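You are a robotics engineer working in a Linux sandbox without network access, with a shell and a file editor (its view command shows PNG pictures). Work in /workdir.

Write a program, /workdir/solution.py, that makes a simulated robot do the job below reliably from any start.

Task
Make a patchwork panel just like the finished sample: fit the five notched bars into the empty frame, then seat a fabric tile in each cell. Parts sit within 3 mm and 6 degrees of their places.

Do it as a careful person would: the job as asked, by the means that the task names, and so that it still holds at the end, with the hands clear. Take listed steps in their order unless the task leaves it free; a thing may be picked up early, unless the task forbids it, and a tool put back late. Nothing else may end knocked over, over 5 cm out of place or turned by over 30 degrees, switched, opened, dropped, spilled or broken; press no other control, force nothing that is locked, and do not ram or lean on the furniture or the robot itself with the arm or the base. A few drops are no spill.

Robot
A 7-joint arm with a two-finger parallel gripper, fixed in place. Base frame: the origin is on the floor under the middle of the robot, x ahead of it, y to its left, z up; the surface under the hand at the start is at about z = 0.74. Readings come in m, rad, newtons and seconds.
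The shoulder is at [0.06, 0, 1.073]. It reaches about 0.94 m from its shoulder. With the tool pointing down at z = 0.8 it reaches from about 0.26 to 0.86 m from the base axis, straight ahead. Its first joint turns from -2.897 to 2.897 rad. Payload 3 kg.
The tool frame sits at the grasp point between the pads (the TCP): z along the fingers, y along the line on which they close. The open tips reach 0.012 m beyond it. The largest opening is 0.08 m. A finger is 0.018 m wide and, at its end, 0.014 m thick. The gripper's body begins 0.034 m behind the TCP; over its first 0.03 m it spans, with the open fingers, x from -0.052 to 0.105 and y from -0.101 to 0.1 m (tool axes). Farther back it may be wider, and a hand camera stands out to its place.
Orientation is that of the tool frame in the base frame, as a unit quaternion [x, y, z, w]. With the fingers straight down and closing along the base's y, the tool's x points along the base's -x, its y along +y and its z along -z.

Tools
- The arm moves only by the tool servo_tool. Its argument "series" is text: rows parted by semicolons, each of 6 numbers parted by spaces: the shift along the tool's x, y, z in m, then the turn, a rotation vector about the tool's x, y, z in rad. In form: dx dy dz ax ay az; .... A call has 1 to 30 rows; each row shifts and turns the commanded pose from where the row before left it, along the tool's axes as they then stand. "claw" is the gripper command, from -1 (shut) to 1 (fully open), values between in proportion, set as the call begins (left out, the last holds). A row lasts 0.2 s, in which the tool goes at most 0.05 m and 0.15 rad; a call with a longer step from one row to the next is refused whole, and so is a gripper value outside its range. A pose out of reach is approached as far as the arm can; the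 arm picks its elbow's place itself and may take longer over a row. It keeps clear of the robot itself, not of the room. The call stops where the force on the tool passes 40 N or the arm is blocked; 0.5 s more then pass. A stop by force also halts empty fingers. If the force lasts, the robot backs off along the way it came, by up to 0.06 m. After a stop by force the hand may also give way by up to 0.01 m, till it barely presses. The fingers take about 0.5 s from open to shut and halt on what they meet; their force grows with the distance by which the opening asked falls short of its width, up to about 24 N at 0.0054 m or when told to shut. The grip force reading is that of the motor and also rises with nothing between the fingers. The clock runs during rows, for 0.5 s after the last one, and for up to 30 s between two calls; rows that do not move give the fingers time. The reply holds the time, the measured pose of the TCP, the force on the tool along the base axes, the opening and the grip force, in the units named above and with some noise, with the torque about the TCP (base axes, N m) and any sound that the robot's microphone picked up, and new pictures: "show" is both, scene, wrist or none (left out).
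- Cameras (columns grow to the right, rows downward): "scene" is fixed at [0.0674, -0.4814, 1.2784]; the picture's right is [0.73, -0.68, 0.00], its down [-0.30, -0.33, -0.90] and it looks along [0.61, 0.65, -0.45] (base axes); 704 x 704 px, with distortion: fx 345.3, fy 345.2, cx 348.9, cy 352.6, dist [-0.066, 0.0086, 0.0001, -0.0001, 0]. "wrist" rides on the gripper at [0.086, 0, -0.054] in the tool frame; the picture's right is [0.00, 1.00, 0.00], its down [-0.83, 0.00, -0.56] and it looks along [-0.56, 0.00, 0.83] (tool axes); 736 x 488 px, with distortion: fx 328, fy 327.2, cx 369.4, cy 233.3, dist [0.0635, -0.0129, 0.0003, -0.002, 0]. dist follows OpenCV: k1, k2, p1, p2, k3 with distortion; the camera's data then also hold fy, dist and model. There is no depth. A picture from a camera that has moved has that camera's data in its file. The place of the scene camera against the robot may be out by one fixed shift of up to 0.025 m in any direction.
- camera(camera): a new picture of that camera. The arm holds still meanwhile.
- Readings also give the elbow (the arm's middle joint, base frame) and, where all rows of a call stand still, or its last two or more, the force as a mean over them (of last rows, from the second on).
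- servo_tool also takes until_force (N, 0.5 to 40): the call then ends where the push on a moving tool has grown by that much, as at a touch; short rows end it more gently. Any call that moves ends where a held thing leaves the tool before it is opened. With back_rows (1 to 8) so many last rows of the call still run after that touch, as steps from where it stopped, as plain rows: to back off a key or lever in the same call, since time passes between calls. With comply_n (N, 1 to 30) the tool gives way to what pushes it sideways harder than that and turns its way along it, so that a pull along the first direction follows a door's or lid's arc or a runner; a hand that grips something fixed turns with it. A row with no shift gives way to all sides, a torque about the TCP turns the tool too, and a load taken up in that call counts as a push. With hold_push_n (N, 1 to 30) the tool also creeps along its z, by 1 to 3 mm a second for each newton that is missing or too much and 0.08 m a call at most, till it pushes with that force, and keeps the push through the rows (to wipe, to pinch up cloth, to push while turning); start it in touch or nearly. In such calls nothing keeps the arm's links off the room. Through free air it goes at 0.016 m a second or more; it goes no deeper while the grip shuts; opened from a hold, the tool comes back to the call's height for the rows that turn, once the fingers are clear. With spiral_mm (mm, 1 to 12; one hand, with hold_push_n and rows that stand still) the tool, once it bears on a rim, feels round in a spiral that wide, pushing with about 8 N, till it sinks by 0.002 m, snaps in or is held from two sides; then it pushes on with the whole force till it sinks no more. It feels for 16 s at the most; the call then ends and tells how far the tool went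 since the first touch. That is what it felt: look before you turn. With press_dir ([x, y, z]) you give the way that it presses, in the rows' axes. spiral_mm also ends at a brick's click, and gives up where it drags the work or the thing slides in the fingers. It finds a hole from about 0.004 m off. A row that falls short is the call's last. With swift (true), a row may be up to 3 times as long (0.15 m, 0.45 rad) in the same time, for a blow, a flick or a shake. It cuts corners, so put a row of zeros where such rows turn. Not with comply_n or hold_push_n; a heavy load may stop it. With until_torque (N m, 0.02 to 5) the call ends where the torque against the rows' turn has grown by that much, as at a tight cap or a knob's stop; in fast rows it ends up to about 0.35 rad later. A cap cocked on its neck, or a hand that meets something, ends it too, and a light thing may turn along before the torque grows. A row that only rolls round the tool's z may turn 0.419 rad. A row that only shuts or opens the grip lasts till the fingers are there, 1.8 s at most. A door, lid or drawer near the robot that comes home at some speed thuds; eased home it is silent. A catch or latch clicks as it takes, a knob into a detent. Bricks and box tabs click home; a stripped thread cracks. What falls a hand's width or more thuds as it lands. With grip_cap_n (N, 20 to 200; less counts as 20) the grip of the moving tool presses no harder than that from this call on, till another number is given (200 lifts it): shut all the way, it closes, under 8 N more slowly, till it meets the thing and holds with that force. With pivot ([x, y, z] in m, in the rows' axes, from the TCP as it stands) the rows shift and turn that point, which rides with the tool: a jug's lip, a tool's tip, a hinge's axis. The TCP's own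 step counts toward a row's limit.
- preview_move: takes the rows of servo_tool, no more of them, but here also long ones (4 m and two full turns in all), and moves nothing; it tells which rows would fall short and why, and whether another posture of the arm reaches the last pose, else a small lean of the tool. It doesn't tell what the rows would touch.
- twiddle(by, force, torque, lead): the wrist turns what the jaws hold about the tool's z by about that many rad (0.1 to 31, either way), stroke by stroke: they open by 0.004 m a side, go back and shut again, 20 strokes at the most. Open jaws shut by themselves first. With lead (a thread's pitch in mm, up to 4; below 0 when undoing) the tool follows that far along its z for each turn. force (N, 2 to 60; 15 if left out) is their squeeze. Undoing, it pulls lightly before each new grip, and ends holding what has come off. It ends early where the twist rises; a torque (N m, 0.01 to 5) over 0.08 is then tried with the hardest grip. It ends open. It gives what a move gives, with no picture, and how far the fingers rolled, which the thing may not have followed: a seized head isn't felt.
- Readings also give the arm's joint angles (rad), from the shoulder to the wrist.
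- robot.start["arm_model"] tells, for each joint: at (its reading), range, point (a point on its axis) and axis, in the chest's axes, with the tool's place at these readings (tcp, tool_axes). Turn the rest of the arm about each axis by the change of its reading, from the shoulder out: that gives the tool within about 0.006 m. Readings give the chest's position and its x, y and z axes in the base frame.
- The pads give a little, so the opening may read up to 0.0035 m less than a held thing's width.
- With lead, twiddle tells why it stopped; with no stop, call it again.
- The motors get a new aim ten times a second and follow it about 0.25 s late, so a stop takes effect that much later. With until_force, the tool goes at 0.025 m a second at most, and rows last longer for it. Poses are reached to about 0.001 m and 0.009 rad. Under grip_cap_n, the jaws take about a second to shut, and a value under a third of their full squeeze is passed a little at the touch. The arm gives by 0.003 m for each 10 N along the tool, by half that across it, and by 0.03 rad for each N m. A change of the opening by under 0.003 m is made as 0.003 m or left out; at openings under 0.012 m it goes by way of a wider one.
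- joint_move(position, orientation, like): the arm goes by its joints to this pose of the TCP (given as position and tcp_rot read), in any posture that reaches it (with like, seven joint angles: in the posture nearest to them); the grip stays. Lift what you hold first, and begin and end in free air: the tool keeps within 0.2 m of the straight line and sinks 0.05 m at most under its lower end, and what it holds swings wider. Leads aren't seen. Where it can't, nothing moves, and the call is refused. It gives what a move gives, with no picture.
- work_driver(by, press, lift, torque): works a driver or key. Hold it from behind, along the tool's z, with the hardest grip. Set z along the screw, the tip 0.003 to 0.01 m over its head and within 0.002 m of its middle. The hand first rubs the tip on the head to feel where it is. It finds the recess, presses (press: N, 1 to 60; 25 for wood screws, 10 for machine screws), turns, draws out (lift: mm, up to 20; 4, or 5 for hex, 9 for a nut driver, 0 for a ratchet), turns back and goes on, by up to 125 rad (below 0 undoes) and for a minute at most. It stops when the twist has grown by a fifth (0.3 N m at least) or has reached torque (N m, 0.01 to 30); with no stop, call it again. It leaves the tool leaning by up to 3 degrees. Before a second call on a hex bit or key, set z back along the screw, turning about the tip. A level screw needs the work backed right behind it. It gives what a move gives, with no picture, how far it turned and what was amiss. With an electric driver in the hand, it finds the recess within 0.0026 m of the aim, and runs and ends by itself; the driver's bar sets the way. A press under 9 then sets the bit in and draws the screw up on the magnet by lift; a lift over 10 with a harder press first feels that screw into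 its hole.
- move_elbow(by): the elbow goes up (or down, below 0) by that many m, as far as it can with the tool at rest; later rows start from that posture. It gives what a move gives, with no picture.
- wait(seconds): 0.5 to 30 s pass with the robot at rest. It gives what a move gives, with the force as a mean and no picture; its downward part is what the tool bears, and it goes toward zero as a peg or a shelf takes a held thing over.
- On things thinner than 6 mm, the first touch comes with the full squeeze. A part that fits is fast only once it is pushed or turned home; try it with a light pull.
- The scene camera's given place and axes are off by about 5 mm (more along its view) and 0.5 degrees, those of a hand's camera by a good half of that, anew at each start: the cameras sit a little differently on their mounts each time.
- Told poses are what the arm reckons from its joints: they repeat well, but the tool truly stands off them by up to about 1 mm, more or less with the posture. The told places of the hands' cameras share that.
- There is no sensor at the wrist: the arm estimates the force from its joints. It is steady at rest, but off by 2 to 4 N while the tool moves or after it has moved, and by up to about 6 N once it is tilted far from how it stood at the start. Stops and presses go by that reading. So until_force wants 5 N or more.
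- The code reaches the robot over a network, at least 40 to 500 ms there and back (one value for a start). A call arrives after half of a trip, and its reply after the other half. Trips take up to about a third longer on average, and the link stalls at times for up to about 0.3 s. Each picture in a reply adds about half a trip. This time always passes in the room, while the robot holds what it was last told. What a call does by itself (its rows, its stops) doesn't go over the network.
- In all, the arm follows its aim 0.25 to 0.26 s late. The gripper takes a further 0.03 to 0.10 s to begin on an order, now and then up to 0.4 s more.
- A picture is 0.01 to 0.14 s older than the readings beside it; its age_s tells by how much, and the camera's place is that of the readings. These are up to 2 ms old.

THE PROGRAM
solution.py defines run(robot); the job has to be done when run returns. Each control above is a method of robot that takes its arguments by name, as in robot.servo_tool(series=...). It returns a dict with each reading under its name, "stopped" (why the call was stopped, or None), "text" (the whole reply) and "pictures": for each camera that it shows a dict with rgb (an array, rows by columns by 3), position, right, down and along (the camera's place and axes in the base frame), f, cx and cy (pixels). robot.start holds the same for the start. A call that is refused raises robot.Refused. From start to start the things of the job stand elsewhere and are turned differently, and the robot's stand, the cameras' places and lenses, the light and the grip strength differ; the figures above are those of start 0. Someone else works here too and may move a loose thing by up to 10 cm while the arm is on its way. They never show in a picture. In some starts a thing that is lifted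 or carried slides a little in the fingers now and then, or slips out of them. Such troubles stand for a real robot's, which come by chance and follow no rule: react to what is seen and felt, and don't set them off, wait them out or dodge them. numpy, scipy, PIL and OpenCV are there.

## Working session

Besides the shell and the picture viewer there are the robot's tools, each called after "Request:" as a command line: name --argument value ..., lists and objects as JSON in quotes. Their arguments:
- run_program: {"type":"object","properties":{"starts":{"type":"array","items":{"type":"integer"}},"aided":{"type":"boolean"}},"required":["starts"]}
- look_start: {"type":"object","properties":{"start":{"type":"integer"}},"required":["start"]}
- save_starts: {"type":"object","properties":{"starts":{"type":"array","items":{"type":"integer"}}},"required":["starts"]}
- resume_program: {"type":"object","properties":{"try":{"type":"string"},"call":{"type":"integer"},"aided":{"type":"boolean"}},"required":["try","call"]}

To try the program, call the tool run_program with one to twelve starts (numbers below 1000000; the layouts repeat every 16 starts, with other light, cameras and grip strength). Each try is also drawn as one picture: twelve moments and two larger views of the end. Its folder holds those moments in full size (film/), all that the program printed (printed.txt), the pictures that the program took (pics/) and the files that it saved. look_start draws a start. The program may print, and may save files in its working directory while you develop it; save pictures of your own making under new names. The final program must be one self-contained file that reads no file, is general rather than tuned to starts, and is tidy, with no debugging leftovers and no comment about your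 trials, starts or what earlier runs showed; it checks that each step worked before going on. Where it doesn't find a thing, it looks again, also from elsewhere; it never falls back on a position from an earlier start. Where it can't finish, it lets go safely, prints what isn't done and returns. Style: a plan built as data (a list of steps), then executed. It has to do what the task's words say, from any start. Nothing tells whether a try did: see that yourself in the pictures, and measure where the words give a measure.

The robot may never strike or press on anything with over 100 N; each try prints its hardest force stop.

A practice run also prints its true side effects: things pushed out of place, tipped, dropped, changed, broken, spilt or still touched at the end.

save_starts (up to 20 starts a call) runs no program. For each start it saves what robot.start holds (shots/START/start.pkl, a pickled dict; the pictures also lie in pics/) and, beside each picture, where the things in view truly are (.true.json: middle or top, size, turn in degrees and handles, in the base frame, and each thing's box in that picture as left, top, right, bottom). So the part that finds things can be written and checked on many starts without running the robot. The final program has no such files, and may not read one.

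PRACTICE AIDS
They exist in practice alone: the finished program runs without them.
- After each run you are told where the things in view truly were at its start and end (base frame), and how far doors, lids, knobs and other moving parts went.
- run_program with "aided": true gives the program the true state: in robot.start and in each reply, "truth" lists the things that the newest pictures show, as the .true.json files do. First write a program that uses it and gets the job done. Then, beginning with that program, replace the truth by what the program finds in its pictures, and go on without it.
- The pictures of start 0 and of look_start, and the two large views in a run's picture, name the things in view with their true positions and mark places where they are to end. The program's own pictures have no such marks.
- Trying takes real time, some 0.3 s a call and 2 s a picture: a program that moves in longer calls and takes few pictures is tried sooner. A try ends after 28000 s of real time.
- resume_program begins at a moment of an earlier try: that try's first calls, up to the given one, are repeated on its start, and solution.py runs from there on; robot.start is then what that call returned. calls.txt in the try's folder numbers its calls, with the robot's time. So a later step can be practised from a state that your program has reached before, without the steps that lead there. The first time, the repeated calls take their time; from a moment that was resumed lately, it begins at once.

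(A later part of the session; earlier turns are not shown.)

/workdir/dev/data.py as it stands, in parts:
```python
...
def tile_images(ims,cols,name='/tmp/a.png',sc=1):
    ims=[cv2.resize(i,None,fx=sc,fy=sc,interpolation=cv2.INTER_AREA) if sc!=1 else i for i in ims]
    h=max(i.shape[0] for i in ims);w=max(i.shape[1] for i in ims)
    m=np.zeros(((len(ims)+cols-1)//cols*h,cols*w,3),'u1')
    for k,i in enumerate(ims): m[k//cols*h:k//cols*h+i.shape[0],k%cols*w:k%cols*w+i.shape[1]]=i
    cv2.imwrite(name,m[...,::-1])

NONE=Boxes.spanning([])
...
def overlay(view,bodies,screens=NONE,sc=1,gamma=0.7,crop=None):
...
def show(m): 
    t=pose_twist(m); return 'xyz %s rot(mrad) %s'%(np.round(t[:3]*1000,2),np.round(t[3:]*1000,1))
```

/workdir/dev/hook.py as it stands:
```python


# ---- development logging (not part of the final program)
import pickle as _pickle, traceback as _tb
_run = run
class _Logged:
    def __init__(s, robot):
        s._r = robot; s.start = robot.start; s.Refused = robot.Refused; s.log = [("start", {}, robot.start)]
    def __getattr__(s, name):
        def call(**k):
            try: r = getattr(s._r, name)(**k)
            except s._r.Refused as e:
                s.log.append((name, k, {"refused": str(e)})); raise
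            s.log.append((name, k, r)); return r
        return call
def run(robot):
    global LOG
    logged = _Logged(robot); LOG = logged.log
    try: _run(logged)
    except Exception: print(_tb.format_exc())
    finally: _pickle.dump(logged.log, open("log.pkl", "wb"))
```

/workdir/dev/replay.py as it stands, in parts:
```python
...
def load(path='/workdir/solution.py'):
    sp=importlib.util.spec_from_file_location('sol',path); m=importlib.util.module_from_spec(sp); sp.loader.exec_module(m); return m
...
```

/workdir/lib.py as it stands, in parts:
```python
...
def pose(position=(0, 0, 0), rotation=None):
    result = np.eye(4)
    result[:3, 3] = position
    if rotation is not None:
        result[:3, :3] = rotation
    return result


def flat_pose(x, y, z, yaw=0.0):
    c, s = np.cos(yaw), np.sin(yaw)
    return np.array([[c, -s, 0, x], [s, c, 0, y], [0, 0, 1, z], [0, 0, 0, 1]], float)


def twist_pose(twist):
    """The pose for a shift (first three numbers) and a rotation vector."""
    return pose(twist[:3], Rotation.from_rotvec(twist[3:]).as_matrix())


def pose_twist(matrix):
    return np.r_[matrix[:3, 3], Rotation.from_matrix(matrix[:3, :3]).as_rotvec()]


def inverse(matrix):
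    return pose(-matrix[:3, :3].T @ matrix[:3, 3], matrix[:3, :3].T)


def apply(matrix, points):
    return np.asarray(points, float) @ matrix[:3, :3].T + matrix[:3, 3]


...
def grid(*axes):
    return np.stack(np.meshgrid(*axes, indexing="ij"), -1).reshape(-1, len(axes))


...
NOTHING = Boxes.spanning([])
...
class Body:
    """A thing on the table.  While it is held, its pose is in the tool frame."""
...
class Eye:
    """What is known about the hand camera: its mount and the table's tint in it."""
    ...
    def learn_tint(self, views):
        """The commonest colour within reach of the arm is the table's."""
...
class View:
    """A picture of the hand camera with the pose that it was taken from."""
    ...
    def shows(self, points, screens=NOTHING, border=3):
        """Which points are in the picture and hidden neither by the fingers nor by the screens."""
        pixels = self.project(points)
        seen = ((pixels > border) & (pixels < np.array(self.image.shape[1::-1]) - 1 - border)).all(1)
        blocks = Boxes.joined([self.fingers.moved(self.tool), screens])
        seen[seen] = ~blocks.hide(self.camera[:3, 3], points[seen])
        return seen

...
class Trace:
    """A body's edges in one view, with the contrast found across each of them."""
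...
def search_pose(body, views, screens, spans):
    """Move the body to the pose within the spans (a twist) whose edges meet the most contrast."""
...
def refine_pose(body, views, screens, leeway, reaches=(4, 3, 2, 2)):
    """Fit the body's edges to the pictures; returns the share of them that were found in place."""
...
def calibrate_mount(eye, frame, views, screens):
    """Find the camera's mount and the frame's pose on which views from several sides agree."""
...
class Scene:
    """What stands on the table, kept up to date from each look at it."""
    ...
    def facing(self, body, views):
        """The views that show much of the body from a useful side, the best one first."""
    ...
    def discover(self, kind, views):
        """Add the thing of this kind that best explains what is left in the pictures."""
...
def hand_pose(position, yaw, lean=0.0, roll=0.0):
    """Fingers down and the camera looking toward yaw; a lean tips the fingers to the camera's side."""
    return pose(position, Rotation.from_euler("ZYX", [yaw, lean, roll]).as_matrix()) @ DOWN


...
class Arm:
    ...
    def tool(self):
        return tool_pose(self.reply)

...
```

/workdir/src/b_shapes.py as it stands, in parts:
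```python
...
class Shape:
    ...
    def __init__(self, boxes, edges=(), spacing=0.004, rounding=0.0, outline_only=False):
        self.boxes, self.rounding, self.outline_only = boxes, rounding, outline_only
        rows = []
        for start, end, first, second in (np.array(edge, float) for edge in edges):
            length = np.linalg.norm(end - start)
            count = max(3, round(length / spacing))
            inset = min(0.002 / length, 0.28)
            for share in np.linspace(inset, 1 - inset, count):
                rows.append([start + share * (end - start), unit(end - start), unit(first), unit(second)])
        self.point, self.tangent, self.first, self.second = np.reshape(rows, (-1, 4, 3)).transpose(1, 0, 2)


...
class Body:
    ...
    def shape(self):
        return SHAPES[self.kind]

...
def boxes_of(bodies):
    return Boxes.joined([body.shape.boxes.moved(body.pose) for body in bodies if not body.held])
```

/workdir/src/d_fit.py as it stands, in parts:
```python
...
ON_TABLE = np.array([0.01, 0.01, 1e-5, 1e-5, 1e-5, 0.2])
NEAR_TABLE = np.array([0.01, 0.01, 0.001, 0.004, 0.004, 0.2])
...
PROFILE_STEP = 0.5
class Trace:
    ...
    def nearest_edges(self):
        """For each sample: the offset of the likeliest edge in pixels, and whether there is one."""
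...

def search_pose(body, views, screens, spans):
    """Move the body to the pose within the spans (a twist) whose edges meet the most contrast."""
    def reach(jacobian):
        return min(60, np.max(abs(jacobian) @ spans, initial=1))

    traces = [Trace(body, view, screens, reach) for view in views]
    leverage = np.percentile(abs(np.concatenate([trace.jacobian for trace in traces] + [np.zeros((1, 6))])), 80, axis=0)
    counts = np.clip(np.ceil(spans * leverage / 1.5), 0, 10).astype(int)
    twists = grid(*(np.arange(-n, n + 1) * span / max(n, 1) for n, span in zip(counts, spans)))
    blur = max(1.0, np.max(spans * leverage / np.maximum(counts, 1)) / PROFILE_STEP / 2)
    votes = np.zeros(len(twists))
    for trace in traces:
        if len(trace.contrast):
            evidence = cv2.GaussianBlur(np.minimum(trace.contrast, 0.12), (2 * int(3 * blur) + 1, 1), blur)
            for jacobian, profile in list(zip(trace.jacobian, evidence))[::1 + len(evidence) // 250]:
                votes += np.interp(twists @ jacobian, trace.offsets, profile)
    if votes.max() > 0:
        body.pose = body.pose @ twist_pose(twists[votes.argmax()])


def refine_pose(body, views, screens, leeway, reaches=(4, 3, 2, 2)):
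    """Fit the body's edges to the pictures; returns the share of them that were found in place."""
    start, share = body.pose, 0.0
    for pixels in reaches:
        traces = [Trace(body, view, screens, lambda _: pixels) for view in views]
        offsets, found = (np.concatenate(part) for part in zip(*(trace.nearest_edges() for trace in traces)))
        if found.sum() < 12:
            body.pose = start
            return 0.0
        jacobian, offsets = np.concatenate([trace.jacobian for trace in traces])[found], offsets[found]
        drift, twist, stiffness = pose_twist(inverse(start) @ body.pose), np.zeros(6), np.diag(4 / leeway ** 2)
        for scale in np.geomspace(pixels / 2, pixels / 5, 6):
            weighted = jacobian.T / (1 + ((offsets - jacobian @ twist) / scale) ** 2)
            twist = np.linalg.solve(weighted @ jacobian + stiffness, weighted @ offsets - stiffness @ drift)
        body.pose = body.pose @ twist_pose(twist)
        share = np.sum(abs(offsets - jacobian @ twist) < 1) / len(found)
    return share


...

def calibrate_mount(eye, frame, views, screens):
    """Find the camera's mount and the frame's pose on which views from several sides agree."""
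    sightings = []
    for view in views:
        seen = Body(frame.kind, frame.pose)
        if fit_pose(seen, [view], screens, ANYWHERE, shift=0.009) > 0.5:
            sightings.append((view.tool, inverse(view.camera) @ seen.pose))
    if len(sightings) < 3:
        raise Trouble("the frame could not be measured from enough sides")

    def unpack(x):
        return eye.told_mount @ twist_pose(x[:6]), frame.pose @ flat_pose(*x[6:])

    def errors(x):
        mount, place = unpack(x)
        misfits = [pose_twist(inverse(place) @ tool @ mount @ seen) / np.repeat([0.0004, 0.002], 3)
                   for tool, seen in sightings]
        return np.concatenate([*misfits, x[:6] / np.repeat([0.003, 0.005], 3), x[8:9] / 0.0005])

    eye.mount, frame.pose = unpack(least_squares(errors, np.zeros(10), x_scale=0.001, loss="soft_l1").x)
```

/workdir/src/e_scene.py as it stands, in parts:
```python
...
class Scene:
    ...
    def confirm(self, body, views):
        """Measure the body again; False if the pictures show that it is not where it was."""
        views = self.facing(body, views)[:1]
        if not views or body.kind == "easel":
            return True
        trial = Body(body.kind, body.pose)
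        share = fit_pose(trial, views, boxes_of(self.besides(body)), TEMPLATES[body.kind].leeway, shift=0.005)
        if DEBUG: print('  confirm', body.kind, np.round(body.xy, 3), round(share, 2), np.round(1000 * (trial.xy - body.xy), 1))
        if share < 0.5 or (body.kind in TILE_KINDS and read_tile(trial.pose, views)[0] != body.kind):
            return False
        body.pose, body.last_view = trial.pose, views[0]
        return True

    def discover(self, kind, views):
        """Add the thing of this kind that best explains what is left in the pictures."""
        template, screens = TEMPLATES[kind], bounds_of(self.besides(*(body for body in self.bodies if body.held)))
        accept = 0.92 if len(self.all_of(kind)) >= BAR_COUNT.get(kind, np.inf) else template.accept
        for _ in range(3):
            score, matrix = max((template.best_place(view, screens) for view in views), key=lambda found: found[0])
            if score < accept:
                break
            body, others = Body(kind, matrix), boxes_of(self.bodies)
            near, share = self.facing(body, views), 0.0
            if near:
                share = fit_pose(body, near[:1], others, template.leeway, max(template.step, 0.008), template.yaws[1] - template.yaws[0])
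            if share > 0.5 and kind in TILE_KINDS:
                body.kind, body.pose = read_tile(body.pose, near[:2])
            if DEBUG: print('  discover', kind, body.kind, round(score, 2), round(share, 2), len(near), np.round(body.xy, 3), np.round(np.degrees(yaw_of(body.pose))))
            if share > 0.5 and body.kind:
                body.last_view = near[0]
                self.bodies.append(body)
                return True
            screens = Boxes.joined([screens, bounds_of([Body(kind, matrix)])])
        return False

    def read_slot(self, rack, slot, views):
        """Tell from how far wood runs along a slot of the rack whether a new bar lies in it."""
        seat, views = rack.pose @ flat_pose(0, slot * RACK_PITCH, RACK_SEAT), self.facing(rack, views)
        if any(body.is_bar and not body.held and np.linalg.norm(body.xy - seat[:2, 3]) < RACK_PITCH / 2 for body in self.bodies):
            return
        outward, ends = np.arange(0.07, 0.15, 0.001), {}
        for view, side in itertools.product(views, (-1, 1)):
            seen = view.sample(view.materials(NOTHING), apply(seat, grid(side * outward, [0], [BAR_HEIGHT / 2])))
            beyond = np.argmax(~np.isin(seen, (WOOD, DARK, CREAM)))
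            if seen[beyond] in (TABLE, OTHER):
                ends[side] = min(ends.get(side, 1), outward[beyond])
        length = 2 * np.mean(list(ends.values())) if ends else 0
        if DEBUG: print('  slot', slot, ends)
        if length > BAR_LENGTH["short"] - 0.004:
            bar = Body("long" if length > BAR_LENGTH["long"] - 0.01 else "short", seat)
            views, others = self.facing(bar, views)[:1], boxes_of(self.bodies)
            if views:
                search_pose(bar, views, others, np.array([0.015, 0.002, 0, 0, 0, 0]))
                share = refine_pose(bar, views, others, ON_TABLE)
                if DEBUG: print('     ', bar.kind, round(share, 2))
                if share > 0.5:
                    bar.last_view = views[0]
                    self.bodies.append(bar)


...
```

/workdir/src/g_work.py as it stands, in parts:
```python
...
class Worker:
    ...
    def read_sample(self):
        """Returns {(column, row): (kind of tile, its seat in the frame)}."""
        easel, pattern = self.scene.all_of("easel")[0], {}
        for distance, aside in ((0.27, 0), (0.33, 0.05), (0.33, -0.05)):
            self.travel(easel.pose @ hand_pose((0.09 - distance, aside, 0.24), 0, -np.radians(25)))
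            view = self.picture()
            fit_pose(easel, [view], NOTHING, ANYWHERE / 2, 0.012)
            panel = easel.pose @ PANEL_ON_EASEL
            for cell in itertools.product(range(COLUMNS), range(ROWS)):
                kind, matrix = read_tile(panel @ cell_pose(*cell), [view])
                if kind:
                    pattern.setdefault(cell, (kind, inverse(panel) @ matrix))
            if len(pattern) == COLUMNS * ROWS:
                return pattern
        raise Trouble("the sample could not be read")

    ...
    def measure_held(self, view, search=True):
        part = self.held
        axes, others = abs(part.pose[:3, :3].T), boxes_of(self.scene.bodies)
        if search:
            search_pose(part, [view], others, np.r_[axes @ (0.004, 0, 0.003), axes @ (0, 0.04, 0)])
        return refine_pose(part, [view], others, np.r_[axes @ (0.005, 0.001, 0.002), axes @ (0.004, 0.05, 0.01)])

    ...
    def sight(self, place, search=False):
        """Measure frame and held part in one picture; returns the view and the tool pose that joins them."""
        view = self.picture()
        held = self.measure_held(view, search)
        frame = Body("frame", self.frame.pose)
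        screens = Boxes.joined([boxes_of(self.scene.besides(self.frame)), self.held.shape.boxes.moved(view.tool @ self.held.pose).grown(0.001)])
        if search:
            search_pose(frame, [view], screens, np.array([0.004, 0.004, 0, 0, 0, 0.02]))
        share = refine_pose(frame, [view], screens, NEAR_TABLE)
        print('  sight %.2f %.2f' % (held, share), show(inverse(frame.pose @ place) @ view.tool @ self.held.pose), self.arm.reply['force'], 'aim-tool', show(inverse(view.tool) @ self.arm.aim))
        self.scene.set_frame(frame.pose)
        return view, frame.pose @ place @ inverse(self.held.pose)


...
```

View /tmp/a.png

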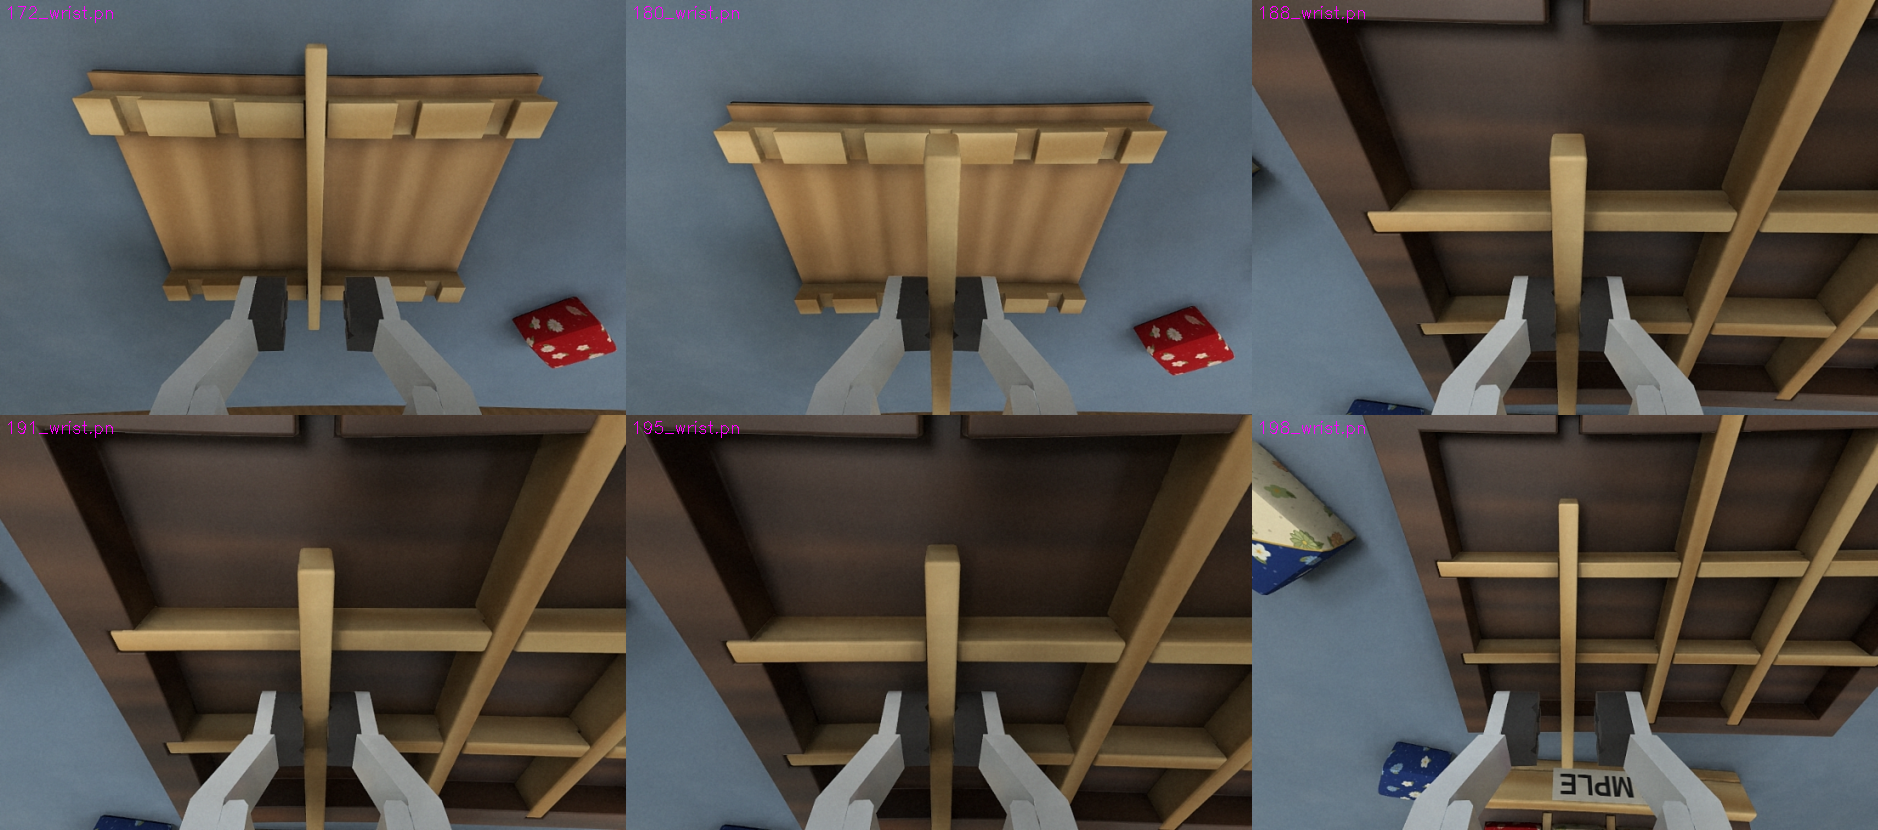

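```bash
cd /workdir && cat >> dev/data.py <<'E'

def runviews(run,mount=None):
    L=pickle.load(open(f'/workdir/runs/{run}/log.pkl','rb')); eye=Eye(L[0][2])
    V={i:View(r,eye) for i,(n,k,r) in enumerate(L) if i and 'wrist' in r.get('pictures',{})}
    vs=list(V.values())[:8]; eye.learn_tint(vs)
    sc=Scene(); sc.discover('frame',vs); fr=sc.bodies[0]
    calibrate_mount(eye,fr,sc.facing(fr,vs)+list(V.values())[8:12],NONE)
    return eye,V,L,fr
E
cat > dev/t6.py <<'E'
import sys,time; sys.path.insert(0,'dev')
from data import *
eye,V,L,fr=runviews('011_start0')
for i in range(139,152):
    n,k,r=L[i]; print(i,n,{a:b for a,b in k.items() if a!='series'},r['clock'],r['position'],r['gripper_width'],r['gripper_force'],r['force'],[x for x in r['text'].split('\n') if 'sound' in x or 'hear' in x])
ids=[i for i in V if i>139][:4]; ims=[]
g=hand_pose((-0.01,0,0.015),0)
for i in ids[1:]:
    best=[]
    for dx in np.arange(-.01,.05,.002):
        b=Body('short',inverse(g)@flat_pose(dx,0,0)); b.held=True
        search_pose(b,[V[i]],NONE,np.array([0,0.0005,.006,0,.1,0]))
        sh=refine_pose(b,[V[i]],NONE,np.array([.002,.001,.005,.004,.1,.01])); n=len(Trace(b,V[i],NONE,lambda j:1).pixels)
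        best.append((round(sh*n-0.5*n,1),round(sh,2),show(g@b.pose),b))
    best.sort(key=lambda x:-x[0]); print(i,[x[:3] for x in best[:3]]); ims.append(overlay(V[i],[best[0][3]],sc=2)[:,560:920])
tile_images(ims,3)
E
python3 dev/t6.py | sed 's/np.float64//g'
```

```text
139 servo_tool {'show': 'wrist'} 236.8 [0.6597, 0.0504, 0.8228] 0.0201 0.1 [-0.6, 0.4, 1.0] []
140 servo_tool {'claw': -0.45000000000000007} 238.1 [0.6596, 0.0504, 0.8228] 0.0201 0.0 [-0.5, 0.5, 1.0] []
141 servo_tool {} 241.8 [0.682, 0.3644, 0.8278] 0.0201 0.0 [0.1, 0.1, -0.4] []
142 servo_tool {'show': 'wrist'} 242.8 [0.6821, 0.3643, 0.8279] 0.0201 0.1 [0.2, 0.2, -0.4] []
143 servo_tool {} 244.2 [0.6812, 0.3519, 0.7905] 0.0201 0.1 [0.6, -0.3, -0.9] []
144 servo_tool {} 245.4 [0.6818, 0.3513, 0.7902] 0.0201 0.1 [0.0, 0.4, -1.4] []
145 servo_tool {'until_force': 10} 247.4 [0.6821, 0.3515, 0.7681] 0.0201 0.0 [-0.1, 0.0, 2.0] []
146 servo_tool {'claw': -1.0} 248.8 [0.6821, 0.3514, 0.7682] 0.0074 24.2 [-0.3, -0.6, 1.5] []
147 servo_tool {} 250.2 [0.6816, 0.3513, 0.7796] 0.0074 24.0 [-0.2, -0.1, -1.2] []
148 servo_tool {} 251.7 [0.6814, 0.3514, 0.828] 0.0074 24.2 [-0.6, 1.7, 0.0] []
149 servo_tool {'show': 'wrist'} 252.7 [0.6816, 0.3514, 0.8279] 0.0074 24.2 [-0.4, 2.0, 0.4] []
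150 servo_tool {} 256.6 [0.6704, -0.0057, 0.8143] 0.0074 23.6 [3.1, 1.8, 0.3] []
151 servo_tool {'show': 'wrist'} 257.6 [0.6705, -0.0055, 0.8143] 0.0074 24.3 [2.9, 1.9, 0.2] []
149 [((36.5), (0.93), 'xyz [22.11  0.22  0.97] rot(mrad) [ -0.2 -15.3  -0. ]'), ((30.8), (0.87), 'xyz [22.48  0.24  0.75] rot(mrad) [ -0.1 -20.6  -0.4]'), ((25.7), (0.82), 'xyz [10.57  0.24  0.55] rot(mrad) [  0.  -19.8  -0.5]')]
151 [((32.5), (0.89), 'xyz [21.79  0.29  1.94] rot(mrad) [ -0.  -18.1   1.8]'), ((32.5), (0.89), 'xyz [21.92  0.29  1.86] rot(mrad) [ -0.  -19.9   1.7]'), ((31.9), (0.89), 'xyz [22.91  0.32  2.66] rot(mrad) [ -0.1 -25.    2.3]')]
153 [((37.5), (0.94), 'xyz [21.71  0.23  1.5 ] rot(mrad) [ -0.1 -11.6   0.9]'), ((37.5), (0.94), 'xyz [21.92  0.23  1.56] rot(mrad) [ -0.2 -16.1   0.9]'), ((23.5), (0.78), 'xyz [13.97  0.23  1.27] rot(mrad) [-0.  -9.2  0.8]')]
```

```bash
cd /workdir && python3 - <<'E'
s=open('src/d_fit.py').read()
a=s.index('def search_pose'); b=s.index('def refine_pose')
s=s[:a]+'''def search_pose(body, view, screens, spans):
    """Move the body to the pose within the spans (a twist) whose edges meet the most contrast.

    The range is cut in three along each axis, again and again, keeping the
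    pieces that could still hold the best pose.  Returns the evidence for it.
    """
    trace = Trace(body, view, screens, lambda jacobian: min(80, np.max(abs(jacobian) @ spans, initial=1)))
    if len(trace.pixels) < 12:
        return 0.0
    some = slice(None, None, 1 + len(trace.pixels) // 300)
    jacobian, evidence = trace.jacobian[some] / PROFILE_STEP, np.minimum(trace.contrast[some], 0.1) - 0.025
    twists, rows, middle = np.zeros((1, 6)), np.arange(len(jacobian)), len(trace.offsets) // 2
    while True:
        cut = abs(jacobian).max(0) * spans > 1
        spans = np.where(cut, spans / 3, 0)
        twists = (twists[:, None] + 2 * spans * grid(*((0, -1, 1) if axis else [0] for axis in cut))).reshape(-1, 6)
        radii, bound = np.int32(abs(jacobian) @ spans), evidence.copy()
        for radius in np.unique(radii):
            bound[radii == radius] = cv2.dilate(evidence[radii == radius], np.ones((1, 2 * radius + 1), np.uint8))
        votes = bound[rows, np.clip(np.rint(twists @ jacobian.T).astype(int) + middle, 0, 2 * middle)].sum(1)
        twists = twists[np.argsort(-votes, kind="stable")[:200]]
        if not cut.any():
            body.pose = body.pose @ twist_pose(twists[0])
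            return votes.max() * some.step


'''+s[b:]
a=s.index('def refine_pose'); b=s.index('def calibrate_mount')
s=s[:a]+'''def refine_pose(body, view, screens, leeway):
    """Fit the body's edges to the picture; returns the share of them that were found in place."""
    start = body.pose
    for pixels in (4, 3, 2, 2):
        trace = Trace(body, view, screens, lambda _: pixels)
        offsets, found = trace.nearest_edges()
        if found.sum() < 12:
            body.pose = start
            return 0.0
        jacobian, offsets = trace.jacobian[found], offsets[found]
        drift, twist, stiffness = pose_twist(inverse(start) @ body.pose), np.zeros(6), np.diag(4 / leeway ** 2)
        for scale in np.geomspace(pixels / 2, pixels / 5, 6):
            weighted = jacobian.T / (1 + ((offsets - jacobian @ twist) / scale) ** 2)
            twist = np.linalg.solve(weighted @ jacobian + stiffness, weighted @ offsets - stiffness @ drift)
        body.pose = body.pose @ twist_pose(twist)
    return np.sum(abs(offsets - jacobian @ twist) < 1) / len(found)


def fit_pose(body, view, screens, leeway=ON_TABLE, shift=0.006, turn=0.05):
    """Search over the table's plane, then refine; returns the share of edges found in place."""
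    search_pose(body, view, screens, np.array([shift, shift, 0, 0, 0, turn]))
    return refine_pose(body, view, screens, leeway)


'''+s[b:]
s=s.replace("fit_pose(seen, [view],","fit_pose(seen, view,")
open('src/d_fit.py','w').write(s)
s=open('src/e_scene.py').read()
s=s.replace("share = fit_pose(trial, views, boxes_of","share = fit_pose(trial, views[0], boxes_of").replace("fit_pose(body, near[:1],","fit_pose(body, near[0],")
s=s.replace("search_pose(bar, views, others","search_pose(bar, views[0], others").replace("refine_pose(bar, views, others","refine_pose(bar, views[0], others")
open('src/e_scene.py','w').write(s)
s=open('src/g_work.py').read()
s=s.replace("[view], NOTHING","view, NOTHING").replace("(part, [view],","(part, view,").replace("(frame, [view],","(frame, view,")
open('src/g_work.py','w').write(s)
s=open('src/b_shapes.py').read()
s=s.replace("count = max(3, round(length / spacing))\n            inset = min(0.002 / length, 0.28)","count = max(5, round(length / spacing))\n            inset = min(0.002 / length, 0.22)")
open('src/b_shapes.py','w').write(s)
E
dev/build.sh /tmp/x.py dev/hook.py
cat > dev/t6.py <<'E'
import sys,time; sys.path.insert(0,'dev')
from data import *
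eye,V,L,fr=runviews('011_start0')
r=np.radians(-92.25)
T=[('long',.7235,.381),('short',.6835,.3826),('short',.6435,.3841),('short',.6035,.3857)]
rack=Body('rack',flat_pose(.683,.383,.74,r))
ids=[i for i in V if V[i].tool[1,3]>.3 and V[i].tool[2,3]<.85]
print(ids)
t0=time.time()
for i in ids[::2]:
    for k,x,y in T:
        P=flat_pose(x,y,.7545,r); o=[]
        for dx in (-.004,0,.004):
            b=Body(k,P@flat_pose(dx,0.001,0)); sh=fit_pose(b,V[i],boxes_of([rack]),NEAR_TABLE,.005); o.append('%.2f %5.1f %5.1f'%(sh,*(1000*(inverse(P)@b.pose)[:2,3])))
        print(i,k,round(V[i].shows(apply(P,b.shape.point)).mean(),2),' | '.join(o))
print(time.time()-t0)
for i in V:
    if 0.007<L[i][2]['gripper_width']<.009:
        k='long' if i<87 else 'short'; g=hand_pose((-0.01 if k=='short' else 0,0,0.015),0); o=[]
        if i>145: g=hand_pose((-0.032,0,0.015),0)
        for dx in (-.003,.003):
            b=Body(k,inverse(g)@flat_pose(dx,0,0)); b.held=True
            e=search_pose(b,V[i],NONE,np.array([0.005,0.0005,.003,0,.04,0]))
            sh=refine_pose(b,V[i],NONE,np.array([.005,.001,.002,.004,.05,.01])); o.append('%.2f %.1f %s'%(sh,e,np.round(1000*pose_twist(g@b.pose),1)))
        print(i,' | '.join(o))
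E
python3 dev/t6.py | sed 's/np.float64//g'
```

```text
[60, 69, 89, 95, 115, 122, 142, 149]
60 long 0.83 0.97   0.2  -0.5 | 0.97   0.2  -0.5 | 0.97   0.2  -0.5
60 short 0.66 0.95  -0.1  -0.7 | 0.95  -0.1  -0.7 | 0.86   4.0  -0.7
60 short 0.86 0.97  -0.3  -1.0 | 0.97  -0.3  -1.0 | 0.96  -0.3  -1.0
60 short 0.81 0.94  -0.3  -1.1 | 0.94  -0.3  -1.1 | 0.94  -0.3  -1.1
89 long 0.77 0.12  -4.0  -0.4 | 0.15   5.2  -0.5 | 0.13   5.4   1.0
89 short 0.95 0.91  -0.1  -0.2 | 0.91  -0.1  -0.2 | 0.91  -0.1  -0.2
89 short 0.72 0.97  -0.2  -0.4 | 0.97  -0.3  -0.4 | 0.90   8.9  -0.4
89 short 1.0 0.99  -0.6  -0.6 | 0.99  -0.6  -0.6 | 0.99  -0.6  -0.6
115 long 0.7 0.14   1.0   1.7 | 0.21   4.6  -3.7 | 0.23   2.5  -3.9
115 short 0.71 0.90   0.0  -0.5 | 0.89   0.0  -0.5 | 0.82   8.7  -0.5
115 short 1.0 1.00   0.1  -0.6 | 1.00   0.1  -0.6 | 0.99   0.1  -0.6
115 short 0.71 0.16  -9.5  -5.3 | 0.14  -4.7   5.2 | 0.12  -1.0  -4.7
142 long 0.5 0.24  -4.1  -1.3 | 0.18   5.0  -1.7 | 0.17   3.2  -1.9
142 short 1.0 0.99  -0.2  -0.7 | 0.99  -0.2  -0.7 | 0.99  -0.2  -0.7
142 short 0.67 0.22  -9.4   4.8 | 0.17  -2.8   4.7 | 0.17   2.4   4.6
142 short 0.89 0.31  -7.7  -0.0 | 0.28  -6.4   0.2 | 0.29  -1.9   0.1
1.1890594959259033
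39 0.96 7.5 [ 0.7  0.2 -0.1  0.  -8.4  1.1] | 0.96 7.6 [ 0.8  0.2 -0.1  0.  -8.7  1.1]
42 0.93 8.5 [ 0.   0.2 -1.2 -0.   2.8  0.4] | 0.91 8.1 [ 0.1  0.2 -1.3 -0.   2.1  0.4]
44 0.95 8.6 [ 0.   0.2 -1.2 -0.1  3.   0.2] | 0.94 8.4 [ 0.1  0.2 -1.2 -0.1  2.9  0.2]
46 0.92 8.5 [ 0.   0.2 -1.2 -0.1  3.  -0. ] | 0.92 8.3 [ 0.1  0.2 -1.2 -0.   2.7 -0. ]
48 0.95 8.6 [ 0.   0.2 -1.2 -0.1  3.  -0.1] | 0.94 8.4 [ 0.   0.2 -1.2 -0.   2.9 -0.1]
50 0.96 8.6 [ 0.1  0.2 -1.2 -0.1  0.7  0.3] | 0.96 8.4 [ 0.2  0.2 -1.3 -0.1  0.1  0.3]
52 0.97 8.6 [ 0.1  0.2 -1.3 -0.1  0.5  0.5] | 0.99 8.5 [ 0.2  0.2 -1.3 -0.1 -0.4  0.5]
54 0.95 8.5 [ 0.1  0.2 -1.3 -0.1  3.1  0.2] | 0.96 8.3 [ 0.2  0.2 -1.4 -0.1  1.9  0.2]
69 0.90 6.1 [ 0.9  0.2  0.4  0.1 -3.8  0.1] | 0.90 6.3 [ 0.9  0.2  0.4  0.  -3.6  0.1]
71 0.98 7.7 [ 0.8  0.2  0.4  0.  -3.8  0.3] | 0.98 7.9 [ 0.8  0.2  0.4  0.  -3.7  0.4]
73 0.96 8.2 [ 0.8  0.2  0.4  0.  -3.   0.3] | 0.95 8.3 [ 0.9  0.2  0.3 -0.  -3.3  0.3]
75 0.95 8.2 [ 0.8  0.2  0.4 -0.  -3.6  0.3] | 0.95 8.3 [ 0.9  0.2  0.3 -0.  -3.9  0.3]
77 0.97 8.2 [ 0.9  0.2  0.3  0.  -3.1  0.4] | 0.97 8.3 [ 0.9  0.2  0.3 -0.  -3.6  0.3]
79 0.96 8.3 [ 0.9  0.2  0.3  0.  -3.   0.3] | 0.96 8.3 [ 0.9  0.2  0.3 -0.  -3.1  0.3]
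81 0.97 8.3 [ 1.   0.2  0.3  0.  -4.  -0.2] | 0.97 8.4 [ 1.   0.2  0.3 -0.  -4.  -0.2]
83 0.96 8.3 [ 1.   0.2  0.2  0.  -4.8 -0.2] | 0.97 8.3 [ 1.1  0.2  0.2 -0.  -5.5 -0.2]
95 0.76 4.3 [-0.1  0.3  1.1 -0.  -7.9  1.4] | 0.75 4.3 [-0.1  0.3  1.7 -0.  -9.8  1.7]
97 0.82 4.2 [-0.2  0.2  1.5 -0.  -0.2  0.4] | 0.85 4.3 [-0.2  0.2  1.1  0.   6.2  0.4]
99 0.86 6.2 [-8.2  0.2  1.9 -0.  -6.3  0.5] | 0.89 6.4 [-0.2  0.2  1.6 -0.  -0.   0.6]
101 0.89 6.2 [-1.2  0.2  1.5 -0.  -3.3  0.6] | 0.89 6.4 [-0.2  0.2  1.5 -0.  -0.4  0.5]
103 0.89 6.1 [-0.2  0.2  1.8 -0.  -2.9  0.4] | 0.89 6.4 [-0.2  0.2  1.5 -0.1 -0.7  0.3]
105 0.91 6.1 [-0.2  0.2  1.  -0.   8.3  0.4] | 0.89 6.4 [-0.1  0.2  1.8 -0.  -4.1  0.5]
107 0.91 6.2 [ 0.1  0.2  1.2 -0.  13.3  1.4] | 0.89 6.3 [0.1 0.2 1.8 0.  5.1 1.5]
109 0.91 6.0 [ 1.   0.2  0.9  0.  15.3  1.6] | 0.91 6.3 [ 1.   0.2  0.6  0.  18.6  1.6]
122 0.84 4.3 [-0.1  0.3  1.1 -0.1  1.3  1.1] | 0.83 4.4 [-0.1  0.3  1.2 -0.1  3.9  0.9]
124 0.85 5.4 [-2.1  0.3  0.8 -0.   5.2  0.6] | 0.84 5.6 [-0.1  0.3  1.1 -0.  -3.9  0.7]
126 0.89 6.2 [1.  0.3 0.7 0.1 5.  0.5] | 0.90 6.4 [-0.1  0.3  0.8  0.   2.3  0.6]
128 0.89 6.2 [-1.8  0.3  0.7  0.   4.3  0.5] | 0.89 6.6 [-1.8  0.3  0.8 -0.   3.3  0.4]
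130 0.88 6.2 [-7.8  0.3  0.9 -0.1 -0.2  0.3] | 0.91 6.5 [-0.1  0.3  0.8  0.   1.7  0.3]
132 0.90 6.3 [-0.1  0.3  0.8 -0.   0.7  1.5] | 0.90 6.6 [-0.1  0.3  0.8 -0.   0.8  1.5]
134 0.89 6.1 [ 0.1  0.3  1.3 -0.  -4.4  2.2] | 0.91 6.5 [ 0.1  0.3  0.8 -0.   1.7  2.2]
136 0.88 6.3 [-7.2  0.3  0.7 -0.   0.9 -0.3] | 0.91 6.4 [ 1.1  0.3  0.4  0.1  5.4 -0.1]
149 0.88 4.9 [ -0.    0.2   1.2  -0.2 -15.3   0.5] | 0.88 4.8 [  0.    0.2   1.1  -0.2 -15.    0.4]
151 0.88 5.3 [ -0.    0.3   2.   -0.1 -22.3   1.6] | 0.87 6.0 [  0.    0.3   1.1  -0.1 -14.4   1.6]
153 0.91 6.4 [ -0.    0.3   1.1  -0.2 -12.9   0.9] | 0.91 7.2 [  0.    0.3   1.   -0.3 -13.1   0.9]
155 0.91 6.4 [ -0.1   0.3   1.1  -0.2 -12.2   0.9] | 0.91 7.2 [ -0.    0.3   1.7  -0.3 -18.6   0.9]
157 0.91 6.4 [ -0.    0.2   2.   -0.2 -21.4   0.8] | 0.91 7.2 [  0.    0.2   1.7  -0.2 -19.3   0.8]
159 0.91 6.4 [  0.1   0.3   2.3  -0.2 -34.1   1.3] | 0.91 7.1 [  0.1   0.3   2.   -0.2 -31.9   1.3]
161 0.71 6.5 [  0.2   0.4  -0.5  -0.1 -44.1   1.5] | 0.71 6.4 [  0.2   0.4  -0.5  -0.1 -43.9   1.5]
163 0.71 6.4 [  0.3   0.4  -0.3  -0.1 -48.5   2. ] | 0.71 6.3 [  0.3   0.4  -0.3  -0.1 -48.    2. ]
```

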